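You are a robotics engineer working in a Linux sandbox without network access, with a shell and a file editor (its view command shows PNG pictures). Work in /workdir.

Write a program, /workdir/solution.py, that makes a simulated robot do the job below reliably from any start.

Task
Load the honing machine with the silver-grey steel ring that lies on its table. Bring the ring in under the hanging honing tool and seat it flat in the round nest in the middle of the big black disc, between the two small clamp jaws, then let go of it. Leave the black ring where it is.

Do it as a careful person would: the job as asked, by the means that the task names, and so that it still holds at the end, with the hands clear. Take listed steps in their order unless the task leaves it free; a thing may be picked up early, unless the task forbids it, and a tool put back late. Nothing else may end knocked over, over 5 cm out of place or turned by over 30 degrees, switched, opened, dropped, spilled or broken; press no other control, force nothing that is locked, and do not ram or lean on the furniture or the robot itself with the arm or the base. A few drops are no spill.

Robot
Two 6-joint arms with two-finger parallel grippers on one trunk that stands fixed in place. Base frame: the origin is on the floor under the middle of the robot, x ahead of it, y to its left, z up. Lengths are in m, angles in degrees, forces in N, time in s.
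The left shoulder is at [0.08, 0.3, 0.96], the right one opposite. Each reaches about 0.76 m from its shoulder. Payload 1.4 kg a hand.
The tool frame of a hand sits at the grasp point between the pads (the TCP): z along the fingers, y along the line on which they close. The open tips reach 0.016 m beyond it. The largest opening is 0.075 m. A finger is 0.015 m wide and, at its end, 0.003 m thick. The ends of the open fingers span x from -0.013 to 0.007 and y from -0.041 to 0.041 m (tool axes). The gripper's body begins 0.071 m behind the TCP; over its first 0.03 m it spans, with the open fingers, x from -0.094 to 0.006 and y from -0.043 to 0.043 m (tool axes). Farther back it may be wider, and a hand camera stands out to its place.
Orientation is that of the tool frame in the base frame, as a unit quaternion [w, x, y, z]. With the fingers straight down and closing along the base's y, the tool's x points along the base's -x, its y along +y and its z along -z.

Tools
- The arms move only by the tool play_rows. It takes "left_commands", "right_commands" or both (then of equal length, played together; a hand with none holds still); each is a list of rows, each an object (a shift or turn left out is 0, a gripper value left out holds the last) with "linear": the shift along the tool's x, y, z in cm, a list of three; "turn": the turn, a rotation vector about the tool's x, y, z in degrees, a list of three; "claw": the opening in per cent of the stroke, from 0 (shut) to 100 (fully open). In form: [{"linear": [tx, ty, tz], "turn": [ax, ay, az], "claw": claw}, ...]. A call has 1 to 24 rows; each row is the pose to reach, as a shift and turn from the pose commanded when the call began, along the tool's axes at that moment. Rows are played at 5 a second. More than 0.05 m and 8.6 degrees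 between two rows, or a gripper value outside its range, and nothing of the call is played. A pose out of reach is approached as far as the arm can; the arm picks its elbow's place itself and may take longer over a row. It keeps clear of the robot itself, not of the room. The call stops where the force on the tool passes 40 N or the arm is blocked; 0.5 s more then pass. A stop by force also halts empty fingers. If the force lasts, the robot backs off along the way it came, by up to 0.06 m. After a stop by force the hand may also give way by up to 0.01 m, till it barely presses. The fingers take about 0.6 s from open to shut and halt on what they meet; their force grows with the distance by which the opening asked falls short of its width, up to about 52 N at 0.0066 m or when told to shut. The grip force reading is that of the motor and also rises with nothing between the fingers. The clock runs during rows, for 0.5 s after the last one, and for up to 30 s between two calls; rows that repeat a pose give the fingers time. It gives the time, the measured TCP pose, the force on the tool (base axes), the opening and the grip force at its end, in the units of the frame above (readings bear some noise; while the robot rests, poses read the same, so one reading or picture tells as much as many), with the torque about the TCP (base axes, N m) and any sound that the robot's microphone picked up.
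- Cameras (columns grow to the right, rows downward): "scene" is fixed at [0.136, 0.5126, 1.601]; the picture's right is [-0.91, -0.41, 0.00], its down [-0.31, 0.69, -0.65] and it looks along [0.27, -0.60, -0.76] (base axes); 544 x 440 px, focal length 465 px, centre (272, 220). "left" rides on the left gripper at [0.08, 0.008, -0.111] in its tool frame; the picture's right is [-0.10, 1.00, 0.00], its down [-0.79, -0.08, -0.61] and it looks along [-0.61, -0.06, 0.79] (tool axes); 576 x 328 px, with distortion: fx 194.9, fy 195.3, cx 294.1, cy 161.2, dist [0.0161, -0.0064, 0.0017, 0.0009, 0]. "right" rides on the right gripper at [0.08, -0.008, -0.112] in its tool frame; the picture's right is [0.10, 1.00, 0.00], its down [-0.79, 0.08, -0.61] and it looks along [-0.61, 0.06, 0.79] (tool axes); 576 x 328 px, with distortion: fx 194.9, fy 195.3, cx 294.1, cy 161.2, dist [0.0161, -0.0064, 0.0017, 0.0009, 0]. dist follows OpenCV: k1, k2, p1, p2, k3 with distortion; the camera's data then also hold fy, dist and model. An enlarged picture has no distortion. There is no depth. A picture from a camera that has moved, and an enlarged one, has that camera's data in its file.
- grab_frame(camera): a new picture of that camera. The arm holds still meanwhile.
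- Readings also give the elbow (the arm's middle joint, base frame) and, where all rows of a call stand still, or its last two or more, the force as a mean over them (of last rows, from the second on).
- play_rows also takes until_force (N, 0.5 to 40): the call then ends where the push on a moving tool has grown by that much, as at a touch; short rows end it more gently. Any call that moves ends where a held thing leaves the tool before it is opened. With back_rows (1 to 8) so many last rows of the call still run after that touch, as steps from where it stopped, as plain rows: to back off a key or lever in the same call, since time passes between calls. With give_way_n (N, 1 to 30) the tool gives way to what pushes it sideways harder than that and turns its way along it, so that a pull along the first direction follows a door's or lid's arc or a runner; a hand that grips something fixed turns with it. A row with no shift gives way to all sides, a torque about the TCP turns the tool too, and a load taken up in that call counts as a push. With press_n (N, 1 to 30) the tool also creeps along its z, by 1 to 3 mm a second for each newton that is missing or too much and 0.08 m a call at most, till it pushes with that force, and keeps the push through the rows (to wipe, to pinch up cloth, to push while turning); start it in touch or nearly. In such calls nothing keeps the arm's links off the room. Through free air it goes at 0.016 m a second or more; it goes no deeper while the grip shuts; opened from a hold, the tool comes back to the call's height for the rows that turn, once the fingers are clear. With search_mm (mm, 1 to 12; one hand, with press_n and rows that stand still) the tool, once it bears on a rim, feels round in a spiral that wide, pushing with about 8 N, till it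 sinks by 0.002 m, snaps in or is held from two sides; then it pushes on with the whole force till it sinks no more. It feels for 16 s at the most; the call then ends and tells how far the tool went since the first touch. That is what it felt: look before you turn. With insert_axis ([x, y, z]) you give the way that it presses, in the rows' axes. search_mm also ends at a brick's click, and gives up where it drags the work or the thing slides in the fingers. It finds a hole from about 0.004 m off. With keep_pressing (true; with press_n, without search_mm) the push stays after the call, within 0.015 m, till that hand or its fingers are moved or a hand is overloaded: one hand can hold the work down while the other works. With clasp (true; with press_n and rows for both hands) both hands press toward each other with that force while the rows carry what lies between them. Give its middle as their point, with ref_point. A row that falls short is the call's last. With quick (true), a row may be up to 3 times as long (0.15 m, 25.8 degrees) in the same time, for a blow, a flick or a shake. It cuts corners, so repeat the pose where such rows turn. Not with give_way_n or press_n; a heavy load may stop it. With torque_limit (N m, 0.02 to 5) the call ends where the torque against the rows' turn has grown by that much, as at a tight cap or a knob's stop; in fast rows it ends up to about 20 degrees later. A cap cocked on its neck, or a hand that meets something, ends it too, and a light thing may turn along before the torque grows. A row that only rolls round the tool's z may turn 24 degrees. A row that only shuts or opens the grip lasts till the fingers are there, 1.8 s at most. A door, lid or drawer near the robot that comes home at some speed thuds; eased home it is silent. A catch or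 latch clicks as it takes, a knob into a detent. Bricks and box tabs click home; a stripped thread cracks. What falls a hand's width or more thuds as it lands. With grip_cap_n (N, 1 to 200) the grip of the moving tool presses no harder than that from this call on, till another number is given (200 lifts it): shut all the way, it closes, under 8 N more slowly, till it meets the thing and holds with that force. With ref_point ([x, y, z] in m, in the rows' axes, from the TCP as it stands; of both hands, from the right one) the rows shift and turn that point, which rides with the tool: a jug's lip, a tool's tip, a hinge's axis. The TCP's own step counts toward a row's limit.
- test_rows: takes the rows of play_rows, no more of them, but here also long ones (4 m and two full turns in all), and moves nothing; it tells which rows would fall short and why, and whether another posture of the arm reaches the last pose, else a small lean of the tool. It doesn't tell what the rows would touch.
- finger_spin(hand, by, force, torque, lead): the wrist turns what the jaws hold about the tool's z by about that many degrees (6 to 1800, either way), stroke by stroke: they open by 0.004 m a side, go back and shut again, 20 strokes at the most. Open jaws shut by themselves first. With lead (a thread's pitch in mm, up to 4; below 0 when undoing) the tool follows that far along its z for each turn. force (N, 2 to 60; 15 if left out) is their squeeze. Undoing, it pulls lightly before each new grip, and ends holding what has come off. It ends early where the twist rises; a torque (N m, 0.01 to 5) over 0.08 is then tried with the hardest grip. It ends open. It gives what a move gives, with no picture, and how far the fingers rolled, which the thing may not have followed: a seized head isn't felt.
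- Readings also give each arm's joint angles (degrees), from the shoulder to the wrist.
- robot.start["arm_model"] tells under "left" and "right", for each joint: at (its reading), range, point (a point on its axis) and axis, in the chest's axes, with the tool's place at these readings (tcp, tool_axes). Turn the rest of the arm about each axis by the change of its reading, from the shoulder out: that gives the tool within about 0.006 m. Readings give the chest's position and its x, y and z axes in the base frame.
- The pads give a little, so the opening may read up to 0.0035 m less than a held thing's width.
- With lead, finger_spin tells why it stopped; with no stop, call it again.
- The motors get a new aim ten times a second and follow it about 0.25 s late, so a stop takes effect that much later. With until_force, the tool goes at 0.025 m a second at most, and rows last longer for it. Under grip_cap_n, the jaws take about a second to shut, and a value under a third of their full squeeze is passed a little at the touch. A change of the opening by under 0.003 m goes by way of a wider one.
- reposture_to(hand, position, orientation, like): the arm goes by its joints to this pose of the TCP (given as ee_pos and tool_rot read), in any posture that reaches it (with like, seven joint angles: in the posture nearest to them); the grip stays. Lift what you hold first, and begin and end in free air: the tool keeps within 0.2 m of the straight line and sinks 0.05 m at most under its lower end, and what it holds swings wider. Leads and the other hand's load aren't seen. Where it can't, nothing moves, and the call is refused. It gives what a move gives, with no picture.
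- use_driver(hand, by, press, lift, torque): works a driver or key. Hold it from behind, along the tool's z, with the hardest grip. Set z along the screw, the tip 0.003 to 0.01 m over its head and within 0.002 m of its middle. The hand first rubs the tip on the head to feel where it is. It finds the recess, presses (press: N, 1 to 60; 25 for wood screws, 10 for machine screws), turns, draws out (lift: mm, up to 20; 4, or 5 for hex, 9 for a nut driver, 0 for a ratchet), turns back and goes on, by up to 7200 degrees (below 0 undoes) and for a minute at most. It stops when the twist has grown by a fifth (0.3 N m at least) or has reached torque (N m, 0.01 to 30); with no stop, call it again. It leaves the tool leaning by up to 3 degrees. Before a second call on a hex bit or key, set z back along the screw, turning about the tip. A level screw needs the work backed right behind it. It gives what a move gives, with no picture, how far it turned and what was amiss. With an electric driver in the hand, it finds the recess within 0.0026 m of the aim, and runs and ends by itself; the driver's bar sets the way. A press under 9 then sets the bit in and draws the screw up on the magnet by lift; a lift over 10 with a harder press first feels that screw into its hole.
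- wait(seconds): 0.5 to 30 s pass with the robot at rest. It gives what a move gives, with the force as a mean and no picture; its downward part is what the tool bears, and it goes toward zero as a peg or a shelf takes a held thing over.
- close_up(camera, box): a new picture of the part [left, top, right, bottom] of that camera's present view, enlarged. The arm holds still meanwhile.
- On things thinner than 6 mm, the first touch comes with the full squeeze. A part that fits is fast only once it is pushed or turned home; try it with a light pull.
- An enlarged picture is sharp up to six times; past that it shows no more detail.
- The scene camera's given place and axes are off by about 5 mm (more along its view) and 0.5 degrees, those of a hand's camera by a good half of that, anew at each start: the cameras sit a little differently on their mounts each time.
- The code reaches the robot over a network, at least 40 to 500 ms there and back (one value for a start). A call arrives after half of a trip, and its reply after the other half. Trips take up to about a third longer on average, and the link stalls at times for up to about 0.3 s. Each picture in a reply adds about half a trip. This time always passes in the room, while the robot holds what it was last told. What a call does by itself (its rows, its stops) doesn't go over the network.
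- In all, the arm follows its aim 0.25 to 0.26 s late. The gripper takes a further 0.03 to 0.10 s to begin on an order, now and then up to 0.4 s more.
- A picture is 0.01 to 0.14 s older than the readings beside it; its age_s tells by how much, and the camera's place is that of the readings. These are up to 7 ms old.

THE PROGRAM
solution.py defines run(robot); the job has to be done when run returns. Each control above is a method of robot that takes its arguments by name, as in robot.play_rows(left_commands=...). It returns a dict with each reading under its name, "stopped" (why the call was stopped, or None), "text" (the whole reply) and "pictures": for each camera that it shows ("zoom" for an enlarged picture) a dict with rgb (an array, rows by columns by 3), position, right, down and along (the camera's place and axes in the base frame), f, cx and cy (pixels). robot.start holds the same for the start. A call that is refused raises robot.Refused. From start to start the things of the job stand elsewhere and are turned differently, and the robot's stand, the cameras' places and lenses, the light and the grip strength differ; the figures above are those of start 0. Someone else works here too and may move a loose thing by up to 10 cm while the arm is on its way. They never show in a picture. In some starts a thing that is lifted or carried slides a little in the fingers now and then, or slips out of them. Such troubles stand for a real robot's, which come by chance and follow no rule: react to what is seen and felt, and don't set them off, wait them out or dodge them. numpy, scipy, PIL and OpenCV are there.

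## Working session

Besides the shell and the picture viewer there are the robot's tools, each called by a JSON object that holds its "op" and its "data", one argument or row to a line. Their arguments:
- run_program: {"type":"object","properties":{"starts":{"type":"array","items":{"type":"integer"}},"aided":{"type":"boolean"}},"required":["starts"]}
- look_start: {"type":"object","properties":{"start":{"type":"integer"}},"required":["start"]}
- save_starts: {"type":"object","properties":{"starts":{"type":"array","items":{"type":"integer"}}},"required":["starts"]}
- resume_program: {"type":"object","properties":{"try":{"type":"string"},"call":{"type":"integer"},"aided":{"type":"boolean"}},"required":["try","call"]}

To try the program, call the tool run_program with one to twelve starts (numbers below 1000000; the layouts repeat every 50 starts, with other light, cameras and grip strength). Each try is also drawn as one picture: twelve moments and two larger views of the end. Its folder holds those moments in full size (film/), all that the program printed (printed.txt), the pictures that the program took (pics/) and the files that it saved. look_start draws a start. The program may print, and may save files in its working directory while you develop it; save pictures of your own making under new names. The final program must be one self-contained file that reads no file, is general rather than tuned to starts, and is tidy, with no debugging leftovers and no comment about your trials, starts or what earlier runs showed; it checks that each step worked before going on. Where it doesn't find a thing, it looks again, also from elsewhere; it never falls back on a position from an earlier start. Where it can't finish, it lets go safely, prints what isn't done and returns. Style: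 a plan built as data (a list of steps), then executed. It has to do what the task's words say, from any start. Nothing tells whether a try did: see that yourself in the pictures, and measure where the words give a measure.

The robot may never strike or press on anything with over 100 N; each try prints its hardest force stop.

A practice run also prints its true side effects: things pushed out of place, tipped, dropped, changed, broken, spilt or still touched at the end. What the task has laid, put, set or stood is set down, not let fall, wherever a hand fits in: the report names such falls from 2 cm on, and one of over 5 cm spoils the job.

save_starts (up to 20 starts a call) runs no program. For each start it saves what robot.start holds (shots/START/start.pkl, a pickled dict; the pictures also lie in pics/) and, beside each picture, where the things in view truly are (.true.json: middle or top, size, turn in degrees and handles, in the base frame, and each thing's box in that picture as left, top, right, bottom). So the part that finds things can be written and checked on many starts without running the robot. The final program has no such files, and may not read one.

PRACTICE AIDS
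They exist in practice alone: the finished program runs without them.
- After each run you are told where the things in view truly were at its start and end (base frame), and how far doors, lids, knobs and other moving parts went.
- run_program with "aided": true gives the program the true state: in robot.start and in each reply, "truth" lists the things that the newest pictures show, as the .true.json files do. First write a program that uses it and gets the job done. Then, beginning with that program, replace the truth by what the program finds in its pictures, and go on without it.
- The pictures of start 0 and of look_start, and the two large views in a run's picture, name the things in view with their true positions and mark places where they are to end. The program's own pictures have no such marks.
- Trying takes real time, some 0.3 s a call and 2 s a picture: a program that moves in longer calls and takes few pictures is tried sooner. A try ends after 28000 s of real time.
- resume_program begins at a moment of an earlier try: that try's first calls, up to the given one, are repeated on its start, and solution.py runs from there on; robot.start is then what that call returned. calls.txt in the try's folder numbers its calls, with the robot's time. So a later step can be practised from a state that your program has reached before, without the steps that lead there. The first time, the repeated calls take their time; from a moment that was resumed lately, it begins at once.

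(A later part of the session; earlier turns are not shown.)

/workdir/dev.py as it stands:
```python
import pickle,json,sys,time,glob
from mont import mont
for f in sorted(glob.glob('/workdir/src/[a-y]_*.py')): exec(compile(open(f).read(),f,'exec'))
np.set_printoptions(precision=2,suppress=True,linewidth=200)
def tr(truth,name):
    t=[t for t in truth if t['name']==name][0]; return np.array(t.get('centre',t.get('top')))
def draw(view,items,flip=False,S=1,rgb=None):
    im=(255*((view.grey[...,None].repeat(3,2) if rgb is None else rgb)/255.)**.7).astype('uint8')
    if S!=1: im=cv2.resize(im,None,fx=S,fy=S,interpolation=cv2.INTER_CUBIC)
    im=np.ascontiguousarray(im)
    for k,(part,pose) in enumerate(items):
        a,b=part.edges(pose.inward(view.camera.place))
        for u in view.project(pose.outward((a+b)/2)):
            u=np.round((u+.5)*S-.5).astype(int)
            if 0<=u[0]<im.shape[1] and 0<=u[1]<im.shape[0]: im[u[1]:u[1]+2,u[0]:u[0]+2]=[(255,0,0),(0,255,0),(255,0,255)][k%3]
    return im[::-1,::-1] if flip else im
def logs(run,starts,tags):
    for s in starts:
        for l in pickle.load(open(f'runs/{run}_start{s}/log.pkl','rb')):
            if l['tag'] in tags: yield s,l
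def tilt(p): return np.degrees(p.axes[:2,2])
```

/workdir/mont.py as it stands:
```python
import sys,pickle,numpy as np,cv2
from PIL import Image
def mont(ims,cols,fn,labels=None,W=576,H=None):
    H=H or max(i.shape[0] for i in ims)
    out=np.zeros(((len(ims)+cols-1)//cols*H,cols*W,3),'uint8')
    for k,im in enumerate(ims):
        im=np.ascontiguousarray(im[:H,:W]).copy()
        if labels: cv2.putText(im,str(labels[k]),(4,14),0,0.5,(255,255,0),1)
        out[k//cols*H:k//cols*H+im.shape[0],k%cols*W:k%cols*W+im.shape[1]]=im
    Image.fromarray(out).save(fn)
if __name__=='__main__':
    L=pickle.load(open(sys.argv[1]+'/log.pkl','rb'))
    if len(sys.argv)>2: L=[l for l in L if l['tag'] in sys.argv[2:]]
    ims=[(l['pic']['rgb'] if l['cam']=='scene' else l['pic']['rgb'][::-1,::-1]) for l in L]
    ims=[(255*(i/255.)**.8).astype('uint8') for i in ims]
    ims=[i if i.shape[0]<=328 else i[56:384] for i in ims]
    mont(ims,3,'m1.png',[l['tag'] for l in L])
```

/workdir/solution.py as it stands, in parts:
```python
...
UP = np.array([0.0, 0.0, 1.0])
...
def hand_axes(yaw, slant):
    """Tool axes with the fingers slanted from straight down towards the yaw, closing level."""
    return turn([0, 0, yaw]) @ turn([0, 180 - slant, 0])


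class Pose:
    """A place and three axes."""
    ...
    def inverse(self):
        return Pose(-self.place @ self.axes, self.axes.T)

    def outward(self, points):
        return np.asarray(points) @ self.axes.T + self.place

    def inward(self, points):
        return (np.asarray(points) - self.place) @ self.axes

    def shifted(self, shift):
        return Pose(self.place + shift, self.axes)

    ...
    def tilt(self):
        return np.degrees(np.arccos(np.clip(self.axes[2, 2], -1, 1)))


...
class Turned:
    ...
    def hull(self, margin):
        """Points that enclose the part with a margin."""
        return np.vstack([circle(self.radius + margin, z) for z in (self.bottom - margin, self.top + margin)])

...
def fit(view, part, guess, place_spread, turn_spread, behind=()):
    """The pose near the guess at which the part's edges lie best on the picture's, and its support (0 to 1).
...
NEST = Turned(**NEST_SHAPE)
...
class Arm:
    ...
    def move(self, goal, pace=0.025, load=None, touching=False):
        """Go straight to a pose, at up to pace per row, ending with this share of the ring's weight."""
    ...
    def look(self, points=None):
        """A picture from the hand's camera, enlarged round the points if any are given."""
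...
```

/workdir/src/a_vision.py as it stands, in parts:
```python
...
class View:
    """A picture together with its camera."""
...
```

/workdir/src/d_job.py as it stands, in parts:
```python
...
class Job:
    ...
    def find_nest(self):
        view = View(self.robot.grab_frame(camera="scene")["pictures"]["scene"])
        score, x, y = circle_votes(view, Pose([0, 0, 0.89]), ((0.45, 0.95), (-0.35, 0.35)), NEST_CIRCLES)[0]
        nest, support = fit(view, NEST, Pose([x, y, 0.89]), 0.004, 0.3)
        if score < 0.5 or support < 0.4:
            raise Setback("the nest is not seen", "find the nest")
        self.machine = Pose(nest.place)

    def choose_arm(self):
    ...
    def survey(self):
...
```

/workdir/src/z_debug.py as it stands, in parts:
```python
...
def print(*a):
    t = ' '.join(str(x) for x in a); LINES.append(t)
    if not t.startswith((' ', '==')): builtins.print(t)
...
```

```bash
cd /workdir && grep -v "      bright" runs/012_start8/debug.txt | sed 's/  */ /g' | sed -n '/== lift/,$p' | cut -c1-330 | head -60; python3 mont.py runs/012_start8
```

```text
== lift the ring t 16.7 call 12
 #13 t18.5 miss [0.8 0.3 1.4] hand [-226.3 -67.2 -5.4] [16.3 64.1 0.6] ask [0. 0. 0. 0. 0. 0.] got [ 0. -0.1 0. -0.1 -0.1 0. ] lag [-0.1 0.1 -0.1 0.2 0. -0.1] elb 136.3 w 59.1 L0.9 TRUE ring [-213. -65. -30.] tilt 0
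 #14 t20.5 miss [1.5 0.7 0.9] hand [-225.3 -65.9 33.4] [16.4 64.3 0.6] ask [ 0. -6.3 -3.6 9. 0. -0. ] got [ 0.1 -6.1 -3.8 9. 0.1 0. ] lag [-0.2 -0.9 -0.5 0.7 0.1 -0.2] elb 132.5 w 59.1 L1.0 TRUE ring [-212. -64. 8.] tilt 0
== check the hold t 20.5 call 14
 fit RING sup 0.66 moved [ 0.1 1.9 -0.3] turned [-0.2 0.7 0. ] in-machine [-214.1 -60.9 10.6]
 held tip [ 0.1 -1.5 11. ] [-0. 62.9 0.3] merit 5.2 seat [0. 0. 9.3]
== bring the ring before the nest t 20.5 call 15
 STOPPED stopped in row 9 (right hand): the held thing left the tool; the commanded pose is now the measured one | t: 23.3
left_ee_pos: [0.3975, 0.3032, 0.886]
left_tool_rot: [0.002, 0.0, 1.0, 0.003]
left_wrist_force: [-0.5, 0.2, 0.6]
left_torque: [-0.03, 0.0, -0.01]
left_grip_width: 0.0749
left_gripper_force: 0.0
left_joint angles: [-0.3, 26.6, 0.0, 93.2, 60.0, 90.3, -0.3]
left_elbow: [0.1982, 0.3012, 1.1988]
right_ee_pos: [0.5623, -0.0426, 0.9598]
right_tool_rot: [0.545, -0.026, 0.836, 0.062]
right_wrist_force: [2.0, 0.8, 0.0]
right_torque: [-0.01, -0.07, -0.04]
right_grip_width: 0.0451
right_gripper_force: 0.1
right_joint angles: [32.4, 26.6, 0.0, 100.1, -11.2, 112.0, 14.8]
right_elbow: [0.1779, -0.2273
 #16 t23.3 miss [-20.5 -0.2 26.6] hand [-124.7 -11.7 71.7] [ 5.8 68. 2.6] ask [ 2.9 9. -9. 9. 9. 8.8] got [ 2.5 9. -9. 9. 9. 6.7] lag [ 0.5 8.7 -12.2 10.6 3.2 2.4] elb 100.1 w 45.1 L1.0 TRUE ring [-123. -40. -18.] tilt 0
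bring the ring before the nest: the ring has left the fingers
== look over the table t 23.3 call 16
 #18 t27.5 miss [-39.9 -8.8 -2. ] hand [-309. -68.7 98. ] [12.2 37.3 -0.4] ask [ 4.7 -9. -3.7 9. -6.2 9. ] got [ 3. -9. 6.3 9. -9. 5.3] lag [ 1.8 8. -10.7 2.3 2.9 5.4] elb 106.4 w 75.0 L0 TRUE ring [-123. -40. -18.] tilt 0
 fit NEST_ON_DISC sup 0.64 moved [ 0.7 1.7 -5.1] turned [0.1 0.3 0.4] in-machine [ 0.7 1.7 -0.1]
 fit NEST_ON_DISC sup 0.64 moved [0.7 1.7 9.8] turned [0.1 0.3 0.4] in-machine [ 0.7 1.7 -0.2]
 fit NEST_ON_DISC sup 0.64 moved [ 0.8 1.7 24.8] turned [0.1 0.3 0.4] in-machine [ 0.8 1.7 -0.2]
 fit RING sup 0.73 moved [ 3.6 1.6 -0.4] turned [-3.1 0.2 0. ] in-machine [-170.4 119.6 -30.4]
 fit RING sup 0.36 moved [-0.1 0.7 2.1] turned [ 3.3 -1.3 0. ] in-machine [-234.1 170.7 -27.9]
 fit RING sup 0.69 moved [-2.1 -0.4 2. ] turned [-2.4 1.3 0. ] in-machine [-130.1 -40.4 -16. ]
 fit RING sup 0.76 moved [2. 1.6 0.7] turned [ 2.7 -2.9 0.1] in-machine [-128.2 -38.7 -15.3]
== line up with the ring t 27.5 call 20
 #21 t32.8 miss [-35.7 -5.7 -11.7] hand [-187.3 -56.6 56.9] [-1.5 60.7 -1.1] ask [-1.1 9. -7.1 -9. 9. 3. ] got [-2. 9. 4.5 -9. 9. -0.3] lag [ 0.9 8. -12.7 4.7 4.4 3.8] elb 110.9 w 75.0 L0 TRUE ring [-123. -40. -18.] tilt 0
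 fit RING sup 0.66 moved [ 2.1 -0.2 -2.5] turned [-0.1 -1.8 0. ] in-machine [-126.1 -38.9 -17.8]
 #23 t34.9 miss [-35.6 -6.1 -11. ] hand [-174.3 -57.7 32.3] [-1.5 62.9 -1.1] ask [-0.1 9. -9. -4.1 3.6 1.6] got [-1.1 4.6 2.4 -9. -0.4 -1.9] lag [ 1.1 7.6 -12.9 5.7 4.6 4.1] elb 113.3 w 75.0 L0 TRUE ring [-123. -40. -18.] tilt 0
 fit RING sup 0.57 moved [-0.5 0.3 -0.3] turned [-0.1 -0. -0. ] in-machine [-128.6 -38.4 -15.6]
 grip [-5.3 62. 0. ] [ 2. -0.2 11.5]
== grip the ring t 34.9 call 24
 #25 t37.6 miss [-36. -2.2 -10.3] hand [-170.1 -55. -2. ] [-1.3 62.9 -1. ] ask [ 0.6 9. -9. -0.9 3.7 3.2] got [ 0. 5. 1.9 -7. -0.3 -0.1] lag [ 0.9 7.1 -12.8 6.2 4.6 3.9] elb 115.2 w 75.0 L0 TRUE ring [-122. -40. -18.] tilt 0
 #26 t39.2 miss [-35.4 -2.4 -10.9] hand [-169.5 -54.9 -2.6] [-1.4 63.2 -0.7] ask [ 0.6 5.9 -9. 6.1 4. 3.3] got [ 0. 0.2 0.2 -0.8 0.2 0.1] lag [ 0.9 6.9 -13. 8. 4.4 3.8] elb 115.4 w 75.0 L0 TRUE ring [-121. -40. -18.] tilt 0
 #27 t40.8 miss [-37.4 -3.8 -10.6] hand [-170.8 -56.9 -2.3] [-1.1 62.9 -0.9] ask [ 0.6 5.7 -9. 6.9 3.8 3.2] got [-0.1 -0.4 0.4 0.3 -0.3 -0.2] lag [ 1. 7.3 -13.4 7.7 4.7 4. ] elb 115.8 w 75.0 L0 TRUE ring [-121. -40. -18.] tilt 0
 #28 t42.4 miss [-35.5 -3.3 -10.7] hand [-169.3 -55.7 -2.4] [-1.2 62.7 -1. ] ask [ 0.7 6.1 -9. 6.6 4.1 3.4] got [ 0. 0.4 -0.9 0.9 0.1 0.2] lag [ 1. 6.9 -12.5 6.8 4.6 3.8] elb 114.9 w 75.0 L0 TRUE ring [-120. -40. -18.] tilt 0
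 #29 t44.0 miss [-36.7 -4.2 -10.8] hand [-170. -57. -2.5] [-1.3 62.8 -0.9] ask [ 0.7 5.7 -9. 5.7 4. 3.2] got [-0.1 -0.3 0.5 -0.4 -0.1 0. ] lag [ 1.1 7.2 -13. 7.2 4.7 3.8] elb 115.4 w 75.0 L0 TRUE ring [-120. -40. -18.] tilt 0
grip the ring: the fingers missed the ring
== look over the table t 45.6 call 30
 #32 t50.3 miss [-35.3 -6.8 -10.5] hand [-201. -73.3 79.5] [ 2.6 61.6 -1.7] ask [-0.1 -9. -9. 9. 0. 0.1] got [-1.3 -9. 0.2 9. -3.8 -3. ] lag [ 1.3 6.9 -11.7 4.6 4.3 3.7] elb 115.6 w 75.2 L0 TRUE ring [-119. -43. -18.] tilt 0
 #33 t52.7 miss [-40.8 -8.4 -9.5] hand [-310.2 -68.8 90.5] [11.8 36.1 -1.6] ask [ 5.2 0.7 -9. 9. -9. 9. ] got [ 3.9 -6.7 -9. 9. -9. 4.9] lag [ 1.6 8.6 -11. 2.3 2.1 5.3] elb 105.9 w 75.2 L0 TRUE ring [-119. -43. -18.] tilt 0
 fit NEST_ON_DISC sup 0.63 moved [-2.7 -0.9 -1.5] turned [ 0.1 -0.2 0.6] in-machine [-2.7 -0.9 3.5]
 fit NEST_ON_DISC sup 0.63 moved [-2.7 -1. 13.5] turned [ 0. -0.2 0.6] in-machine [-2.7 -1. 3.5]
 fit NEST_ON_DISC sup 0.63 moved [-2.6 -0.9 28.5] turned [ 0.1 -0.2 0.6] in-machine [-2.6 -0.9 3.5]
 fit RING sup 0.72 moved [3.6 0.4 0.1] turned [-3.1 0.6 0. ] in-machine [-170.4 120.4 -29.9]
 fit RING sup 0.38 moved [0.8 3.5 3.5] turned [0.9 3.3 0. ] in-machine [-233.2 173.5 -26.5]
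 fit RING sup 0.36 moved [-4.1 3.9 -4.1] turned [0.3 1. 0. ] in-machine [-86.1 207.9 -34.1]
 fit RING sup 0.68 moved [-0.6 0.6 2.6] turned [-1.3 0. 0. ] in-machine [-126.6 -41.4 -15.4]
 fit RING sup 0.39 moved [-1. 0.1 -1.9] turned [ 0.1 -1.1 0. ] in-machine [-61. -35.9 -19.9]
 fit RING sup 0.75 moved [ 2.3 1.6 -0.1] turned [ 1.5 -1.4 0. ] in-machine [-124.3 -39.8 -15.5]
```

```bash
cd /workdir && cat src/[a-y]_*.py > solution.py; cat >> solution.py <<'EOF'
np.set_printoptions(precision=1, suppress=True, linewidth=200)
def run(robot):
    job = Job(robot); job.find_nest(); job.choose_arm(); job.survey(); arm = job.arm
    for slant in (68, 74):
        ax = hand_axes(0, slant)
        def at(zc):
            cam = ax @ arm.mount.place
            return job.machine @ Pose(np.array([-0.215, 0.04, zc]) - cam, ax)
        job.go(at(0.04)); job.go(at(0.0))
        for zc in np.arange(-0.004, -0.045, -0.004):
            arm.move(at(zc), touching=True)
            view = arm.look(job.machine.outward(NEST.hull(0.03)))
            m, sup = max((fit(view, NEST, job.machine.shifted(dz*UP), 0.005, 1.5) for dz in (0, -0.006, 0.006)), key=lambda f: f[1])
            h = job.machine.inverse() @ arm.pose
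            print(slant, 'ask %.0f' % (1000*zc), 'read cam', 1000*h.outward(arm.mount.place), 'slant %.1f' % (180-h.tilt()), 'seen cam', 1000*m.inward(view.camera.place), 'sup %.2f' % sup, 'lag', arm.aim-arm.joints)
        arm.move(at(0.04), touching=True)
    o = robot.play_rows(**{arm.side+'_commands': [{'linear': [0.5*k, 0, 0.15*k]} for k in range(1, 22)]}, until_force=6)
    print(o['text'][:250])
    o = robot.play_rows(**{arm.side+'_commands': [{'linear': [-2*k, 0, -0.5*k]} for k in range(1, 4)]})
EOF
```

```text
(no output)
```

{"op": "run_program", "data": {
  "starts": [9],
  "aided": true
}}

```text
start 9: the program crashed; ended at 32 s after 31 calls; force stops 0; side effects: none; picture: runs/015_start9/film.png
truly, at the start (base frame, m): raw ring middle [0.472, -0.065, 0.871], turned 138.0 degrees; honing nest top [0.68, 0.02, 0.89], turned -90.0 degrees; master ring middle [0.51, 0.154, 0.871], turned -90.0 degrees; clamp jaw middle [0.68, 0.089, 0.909], slid to -0.0 (shut 0.0, open 0.022); clamp jaw middle [0.68, -0.049, 0.909], slid to -0.0 (shut 0.0, open 0.022)
truly, at the end (base frame, m): raw ring middle [0.472, -0.065, 0.871], turned 138.0 degrees; honing nest top [0.68, 0.02, 0.89], turned -90.0 degrees; clamp jaw middle [0.68, 0.089, 0.909], slid to -0.0 (shut 0.0, open 0.022); clamp jaw middle [0.68, -0.049, 0.909], slid to -0.0 (shut 0.0, open 0.022); master ring middle [0.51, 0.154, 0.871], turned -90.0 degrees; honing mandrel middle [0.68, 0.02, 1.196], turned to 0.0 degrees (shut 0.0, open 360.0)
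truly, parts that move: clamp jaw slides from 0 (shut) to 22 (open) mm: -0 at the start, -0 to -0 on the way, -0 at the end; honing mandrel turns from 0 (shut) to 360 (open) degrees: 0 at the start, 0 to 0 on the way, 0 at the end
68 ask -4 read cam [-215.4   40.6   -4.1] slant 67.9 seen cam [-204.8   25.3  -11.9] sup 0.60 lag [-0.3  0.7  0.2 -0.3 -0.5 -0. ]
68 ask -8 read cam [-215.3   40.    -7.1] slant 67.9 seen cam [-204.9   25.3  -13.8] sup 0.62 lag [-0.2  0.7  0.6 -0.8 -0.3  0.3]
68 ask -12 read cam [-215.    40.3   -7.4] slant 68.0 seen cam [-204.7   25.   -14.5] sup 0.63 lag [-0.3  1.2  0.8 -1.3 -0.1  0.4]
68 ask -16 read cam [-215.1   40.    -7.7] slant 68.0 seen cam [-204.8   25.   -14.2] sup 0.62 lag [-0.2  1.5  1.1 -1.9  0.3  0.4]
68 ask -20 read cam [-214.8   40.4   -8.1] slant 68.1 seen cam [-204.8   24.7  -13.9] sup 0.62 lag [-0.3  1.9  1.2 -2.4  0.4  0.5]
68 ask -24 read cam [-215.3   40.1   -8.2] slant 68.0 seen cam [-204.8   24.8  -14. ] sup 0.65 lag [-0.2  2.4  1.5 -3.   0.4  0.6]
68 ask -28 read cam [-215.    40.2   -8.6] slant 68.2 seen cam [-204.8   24.4  -13.7] sup 0.64 lag [-0.4  2.8  1.6 -3.4  0.5  0.9]
68 ask -32 read cam [-214.7   40.2   -8.8] slant 68.2 seen cam [-204.9   24.2  -13.4] sup 0.64 lag [-0.4  3.2  1.8 -3.8  0.6  1. ]
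68 ask -36 read cam [-214.9   40.2   -9.1] slant 68.7 seen cam [-204.2   23.9  -17.9] sup 0.55 lag [-0.5  3.8  1.6 -3.7  0.9  1.3]
68 ask -40 read cam [-214.8   39.9   -9.5] slant 68.8 seen cam [-204.4   23.5  -13.3] sup 0.65 lag [-0.5  4.3  1.7 -4.1  1.   1.6]
68 ask -44 read cam [-214.6   40.    -9.7] slant 69.1 seen cam [-204.5   23.3  -13.3] sup 0.64 lag [-0.6  4.8  1.7 -4.4  0.9  1.9]
Traceback (most recent call last):
  File "solution.py", line 839, in run
    arm.move(at(0.04), touching=True)
    ~~~~~~~~^^^^^^^^^^^^^^^^^^^^^^^^^
  File "solution.py", line 496, in move
    return self.follow(path[1:], load, touching)
           ~~~~~~~~~~~^^^^^^^^^^^^^^^^^^^^^^^^^^
  File "solution.py", line 483, in follow
    stopped = self.play(aims + aims[-1:] * 2)
  File "solution.py", line 467, in play
    reply = self.robot.play_rows(**{f"{self.side}_commands": rows})
Refused: row 1 steps farther than a row can; nothing moved
```

```bash
cd /workdir && grep -v "      bright" runs/012_start11/debug.txt | sed 's/  */ /g' | sed -n '/== look over/,/== lift/p' | cut -c1-150,200-260 | grep -v NEST_ON | head -30; python3 - <<'EOF'
import pickle,glob,collections,numpy as np
D=collections.defaultdict(list)
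for f in sorted(glob.glob('runs/01[02]_start*/log.pkl')):
    if f.endswith(('012_start6/log.pkl','012_start13/log.pkl')): continue
    for l in pickle.load(open(f,'rb')):
        for n in set(x['name'] for x in l['fits']):
            D[(l['tag'],n)].append(max(x['sup'] for x in l['fits'] if x['name']==n))
for k,v in D.items():
    v=np.sort(v); print(k,len(v),np.round(v[:5],2),round(np.median(v),2))
EOF
```

```text
== look over the table t 0.0 call 2
 #3 t3.3 miss [-0.3 0.6 1.2] hand [-336.3 281.1 91.2] [-0.3 -0.3 -0.3] ask [-0.1 -2.1 -9. 9. -0. -0. ] got [-0.2 -1.9 -9. 9. -0.1 0. ] lag [-0. -0.1 013. -64. -30.] tilt 0
 #4 t6.8 miss [-0.1 1.1 -0.1] hand [-279.5 31. 99.9] [-6.1 37.8 -0.2] ask [ 9. -3.9 8.2 -9. 9. 9. ] got [ 9. -4. 8.1 -9. 9. 9. ] lag [ 0.4 0.7 -0.5 -064. -30.] tilt 0
 fit RING sup 0.68 moved [ 6.6 1.9 -2.1] turned [-1.3 0.5 0. ] in-machine [-167.4 161.9 -32.1]
 fit RING sup 0.64 moved [ 2.7 -0.6 1.4] turned [0.6 1. 0. ] in-machine [-219.3 -58.6 -28.6]
 fit RING sup 0.26 moved [-7.9 1.7 -6.5] turned [ 2.2 -0.5 0. ] in-machine [-133.9 243.7 -36.5]
 fit RING sup 0.42 moved [ 0.9 -1.8 2.4] turned [0.8 0.1 0. ] in-machine [-87.1 -91.8 -15.6]
 fit RING sup 0.37 moved [-0.1 -0.7 -0.2] turned [ 1.2 -0.7 0. ] in-machine [-144.1 -62.7 -18.2]
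 fit RING sup 0.33 moved [-0.4 2.5 -0.1] turned [ 1.6 -0.9 0. ] in-machine [-82.4 118.5 -18.1]
 fit RING sup 0.57 moved [ 3.5 -1.5 -1.4] turned [-0.6 -2.5 -0. ] in-machine [-215.8 -60.1 -30. ]
== line up with the ring t 6.8 call 6
 #7 t12.4 miss [-0.5 -0.4 0.4] hand [-245.4 -45.7 53.4] [-26.2 65.9 0.1] ask [ 2.9 3.2 9. -9. -6.8 -9. ] got [ 3. 3.1 9. -9. -6.3 -9. ] lag [ 0.1 0.7 [-213. -64. -30.] tilt 0
 fit RING sup 0.63 moved [ 1.4 -2.5 -1.7] turned [-0.8 -1.7 0. ] in-machine [-214.4 -62.7 -31.7]
 #9 t14.6 miss [-1.2 -0.8 -0.3] hand [-234.5 -51.5 27.4] [-26.8 67.8 0. ] ask [-0.3 5.7 0.2 -8. -0.4 -0.5] got [-0.2 5.5 0.6 -8.1 -0.6 -0.6] lag [-0.2 ring [-213. -64. -30.] tilt 0
 fit RING sup 0.45 moved [1. 3. 0.1] turned [-0.3 0. -0. ] in-machine [-214.7 -57.2 -29.9]
line up with the ring: the ring is no longer where it was
== look over the table t 14.6 call 10
 #11 t17.1 miss [ 0.1 -0.2 -4.9] hand [-234.5 -51.7 85.1] [-26.9 67.5 0.2] ask [-0. -6. -6.7 9. -0. -0. ] got [ 0. -5.6 -6.5 9. -0.1 -0.1] lag [-0.2 -ring [-213. -64. -30.] tilt 0
 #12 t20.2 miss [ 0.1 -0.6 -1.1] hand [-280.3 29.4 98.9] [-6.1 37.9 0.1] ask [-4.1 0.6 -9. 9. 4.8 9. ] got [-4. 0.7 -9. 9. 5. 9. ] lag [-0.3 0.7 -0.6  -64. -30.] tilt 0
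 fit RING sup 0.70 moved [ 4.8 2.8 -1.7] turned [-0.9 2.2 0. ] in-machine [-169.2 160.8 -31.7]
 fit RING sup 0.62 moved [0.2 1.4 0.9] turned [0.7 0.4 0. ] in-machine [-217.8 -60.6 -29.1]
 fit RING sup 0.28 moved [ 4.2 -5.2 -1.4] turned [ 1.3 -0.9 0. ] in-machine [-225.8 194.8 -31.4]
 fit RING sup 0.36 moved [-0.9 -3.7 1.2] turned [-0.4 -1.4 0. ] in-machine [-86.9 -93.7 -16.8]
 fit RING sup 0.34 moved [-0.8 -1.1 -2.5] turned [2.5 0.3 0. ] in-machine [-88.8 116.9 -20.5]
 fit RING sup 0.56 moved [ 2. -0.7 -0.6] turned [-0.5 -1.9 -0. ] in-machine [-215.8 -61.3 -29.8]
== line up with the ring t 20.2 call 14
 #15 t26.1 miss [-1.2 0.7 -1.1] hand [-245.4 -45.7 52.2] [-26.2 66. -0. ] ask [ 3.9 -0.6 9. -9. -4.5 -9. ] got [ 3.8 -0.8 9. -9. -4.5 -9. ] lag [ 0.2  ring [-213. -64. -30.] tilt 0
 fit RING sup 0.61 moved [ 0. -5.1 -2.1] turned [-0.9 -1.7 0. ] in-machine [-215.8 -66.5 -31.9]
 #17 t28.2 miss [0.9 1.6 2. ] hand [-231.4 -52. 29.8] [-26. 68.1 0.2] ask [ 0.3 6. -0.6 -7.3 0.4 -0.3] got [ 0.2 5.8 -0.8 -7.2 0.5 -0.5] lag [ 0.2 0.9g [-213. -64. -30.] tilt 0
 fit RING sup 0.47 moved [-0.7 0.7 -0. ] turned [-0.3 -0. -0. ] in-machine [-216.5 -60.7 -29.8]
('find the nest', 'NEST') 14 [0.52 0.57 0.59 0.6  0.6 ] 0.62
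('choose the arm', 'FINGERS') 14 [0.73 0.77 0.79 0.81 0.82] 0.84
('look over the table', 'RING') 34 [0.56 0.57 0.58 0.58 0.59] 0.68
('look over the table', 'NEST_ON_DISC') 17 [0.61 0.62 0.62 0.63 0.63] 0.65
('line up with the ring', 'RING') 34 [0.45 0.47 0.48 0.52 0.54] 0.6
('check the hold', 'RING') 14 [0.59 0.6  0.6  0.6  0.61] 0.62
('bring the ring before ', 'RING') 14 [0.59 0.6  0.6  0.6  0.61] 0.63
('bring the ring before ', 'NEST') 14 [0.53 0.63 0.64 0.66 0.67] 0.69
('centre the ring over t', 'RING') 39 [0.55 0.56 0.56 0.56 0.58] 0.63
('centre the ring over t', 'NEST') 39 [0.34 0.59 0.61 0.64 0.65] 0.68
('lower the ring into th', 'RING') 27 [0.58 0.6  0.61 0.61 0.62] 0.66
('lower the ring into th', 'NEST') 27 [0.6  0.61 0.62 0.64 0.66] 0.68
('check the seat', 'RING') 13 [0.66 0.66 0.7  0.7  0.72] 0.75
('check the seat', 'NEST') 13 [0.69 0.72 0.72 0.73 0.73] 0.75
```

```bash
cd /workdir && cat > t9.py <<'EOF'
from dev import *
ims=[];labs=[]
for s,l in logs('012',[11,6,7,12],['line up with the ring']):
    v=View(l['pic']); f=l['fits'][0]
    # camera as used
    d=Pose(*f['guess']); 
    labs.append(f"{s} {f['sup']:.2f}")
    ims.append((255*(l['pic']['rgb'][::-1,::-1]/255.)**.8).astype('uint8'))
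mont(ims[:9],3,'m1.png',labs)
EOF
python3 t9.py
```

```text
(no output)
```

View /workdir/m1.png

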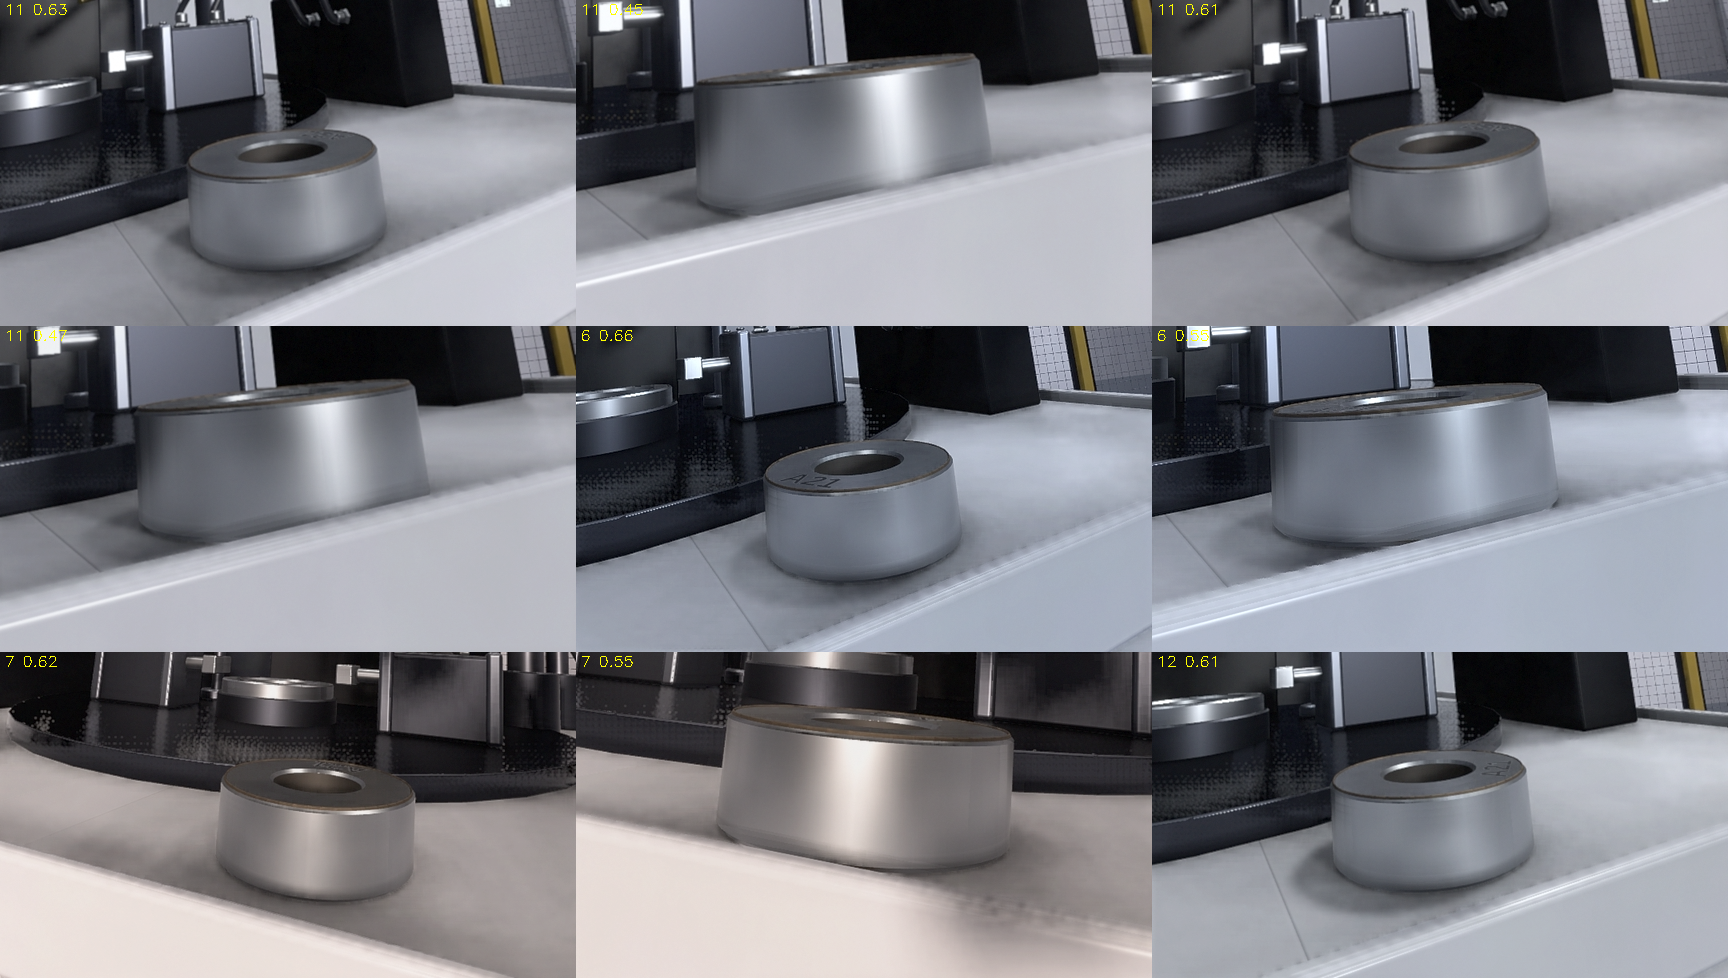

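```bash
cd /workdir && cat > t10.py <<'EOF'
from dev import *
M=[]
for f in sorted(glob.glob('runs/01[02]_start*/moves.pkl')):
    if f.endswith(('012_start6/moves.pkl','012_start13/moves.pkl','012_start8/moves.pkl')): continue
    for m in pickle.load(open(f,'rb')): m['f']=f; M.append(m)
M=[m for m in M if not m['touching']]
print(len(M))
for j in range(6):
    for lo,hi in ((0,50),(50,90),(90,120),(120,170)):
        out=[]
        for L in (0,1):
            for sg in (1,-1):
                v=[m['lag'][j] for m in M if lo<m['q'][2]<=hi and sg*(m['q']-m['q0'])[j]>1.0 and round(m['load'])==L]
                out.append(f"L{L}{'+' if sg>0 else '-'} n{len(v):2d} {np.mean(v) if v else 0:5.2f}±{np.std(v) if v else 0:.2f}")
        print(j,lo,hi,' | '.join(out))
EOF
python3 t10.py
```

```text
171
0 0 50 L0+ n 0  0.00±0.00 | L0- n 0  0.00±0.00 | L1+ n 0  0.00±0.00 | L1- n 7 -0.25±0.07
0 50 90 L0+ n24  0.19±0.10 | L0- n 1 -0.27±0.00 | L1+ n 1  0.21±0.00 | L1- n17 -0.20±0.10
0 90 120 L0+ n20  0.21±0.14 | L0- n 1 -0.18±0.00 | L1+ n 4  0.21±0.07 | L1- n 2 -0.16±0.02
0 120 170 L0+ n 1  0.28±0.00 | L0- n 7 -0.30±0.07 | L1+ n 0  0.00±0.00 | L1- n 0  0.00±0.00
1 0 50 L0+ n 1  1.09±0.00 | L0- n 0  0.00±0.00 | L1+ n 7  1.13±0.31 | L1- n 0  0.00±0.00
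1 50 90 L0+ n 0  0.00±0.00 | L0- n37 -0.68±0.53 | L1+ n18  0.90±0.16 | L1- n 0  0.00±0.00
1 90 120 L0+ n21  0.71±0.17 | L0- n13 -0.07±0.46 | L1+ n 5  0.80±0.08 | L1- n 8 -0.96±0.14
1 120 170 L0+ n12  0.57±0.15 | L0- n 6  0.07±0.46 | L1+ n 0  0.00±0.00 | L1- n 6 -0.65±0.11
2 0 50 L0+ n 0  0.00±0.00 | L0- n 2 -0.43±0.07 | L1+ n 2 -1.39±0.36 | L1- n 9 -0.47±0.89
2 50 90 L0+ n26  0.17±0.36 | L0- n12 -0.65±0.29 | L1+ n 0  0.00±0.00 | L1- n18 -0.61±0.31
2 90 120 L0+ n30  0.20±0.33 | L0- n 0  0.00±0.00 | L1+ n 1  0.21±0.00 | L1- n13 -0.50±0.27
2 120 170 L0+ n17  0.42±0.14 | L0- n 0  0.00±0.00 | L1+ n 0  0.00±0.00 | L1- n 6 -0.57±0.16
3 0 50 L0+ n 2  0.18±0.03 | L0- n 0  0.00±0.00 | L1+ n 9  0.38±0.52 | L1- n 1  0.13±0.00
3 50 90 L0+ n20  0.45±0.20 | L0- n14 -0.27±0.38 | L1+ n14  0.65±0.38 | L1- n 3 -0.38±0.24
3 90 120 L0+ n 4  0.63±0.19 | L0- n31 -0.51±0.24 | L1+ n12  0.55±0.33 | L1- n 1  0.38±0.00
3 120 170 L0+ n 0  0.00±0.00 | L0- n18 -0.70±0.30 | L1+ n 6  0.52±0.27 | L1- n 0  0.00±0.00
4 0 50 L0+ n 0  0.00±0.00 | L0- n 0  0.00±0.00 | L1+ n 1  0.74±0.00 | L1- n 7 -0.45±0.15
4 50 90 L0+ n16  0.33±0.20 | L0- n 9 -0.31±0.18 | L1+ n11  0.35±0.20 | L1- n10 -0.32±0.21
4 90 120 L0+ n13  0.38±0.22 | L0- n 8 -0.34±0.16 | L1+ n 4  0.45±0.05 | L1- n 1 -0.26±0.00
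4 120 170 L0+ n 2  0.32±0.09 | L0- n 7 -0.40±0.14 | L1+ n 0  0.00±0.00 | L1- n 0  0.00±0.00
5 0 50 L0+ n 0  0.00±0.00 | L0- n 0  0.00±0.00 | L1+ n 0  0.00±0.00 | L1- n 7 -0.42±0.15
5 50 90 L0+ n26  0.27±0.10 | L0- n 0  0.00±0.00 | L1+ n 8  0.31±0.15 | L1- n 8 -0.38±0.09
5 90 120 L0+ n12  0.25±0.17 | L0- n 9 -0.32±0.11 | L1+ n 4  0.50±0.11 | L1- n 0  0.00±0.00
5 120 170 L0+ n 0  0.00±0.00 | L0- n 9 -0.34±0.14 | L1+ n 0  0.00±0.00 | L1- n 0  0.00±0.00
```

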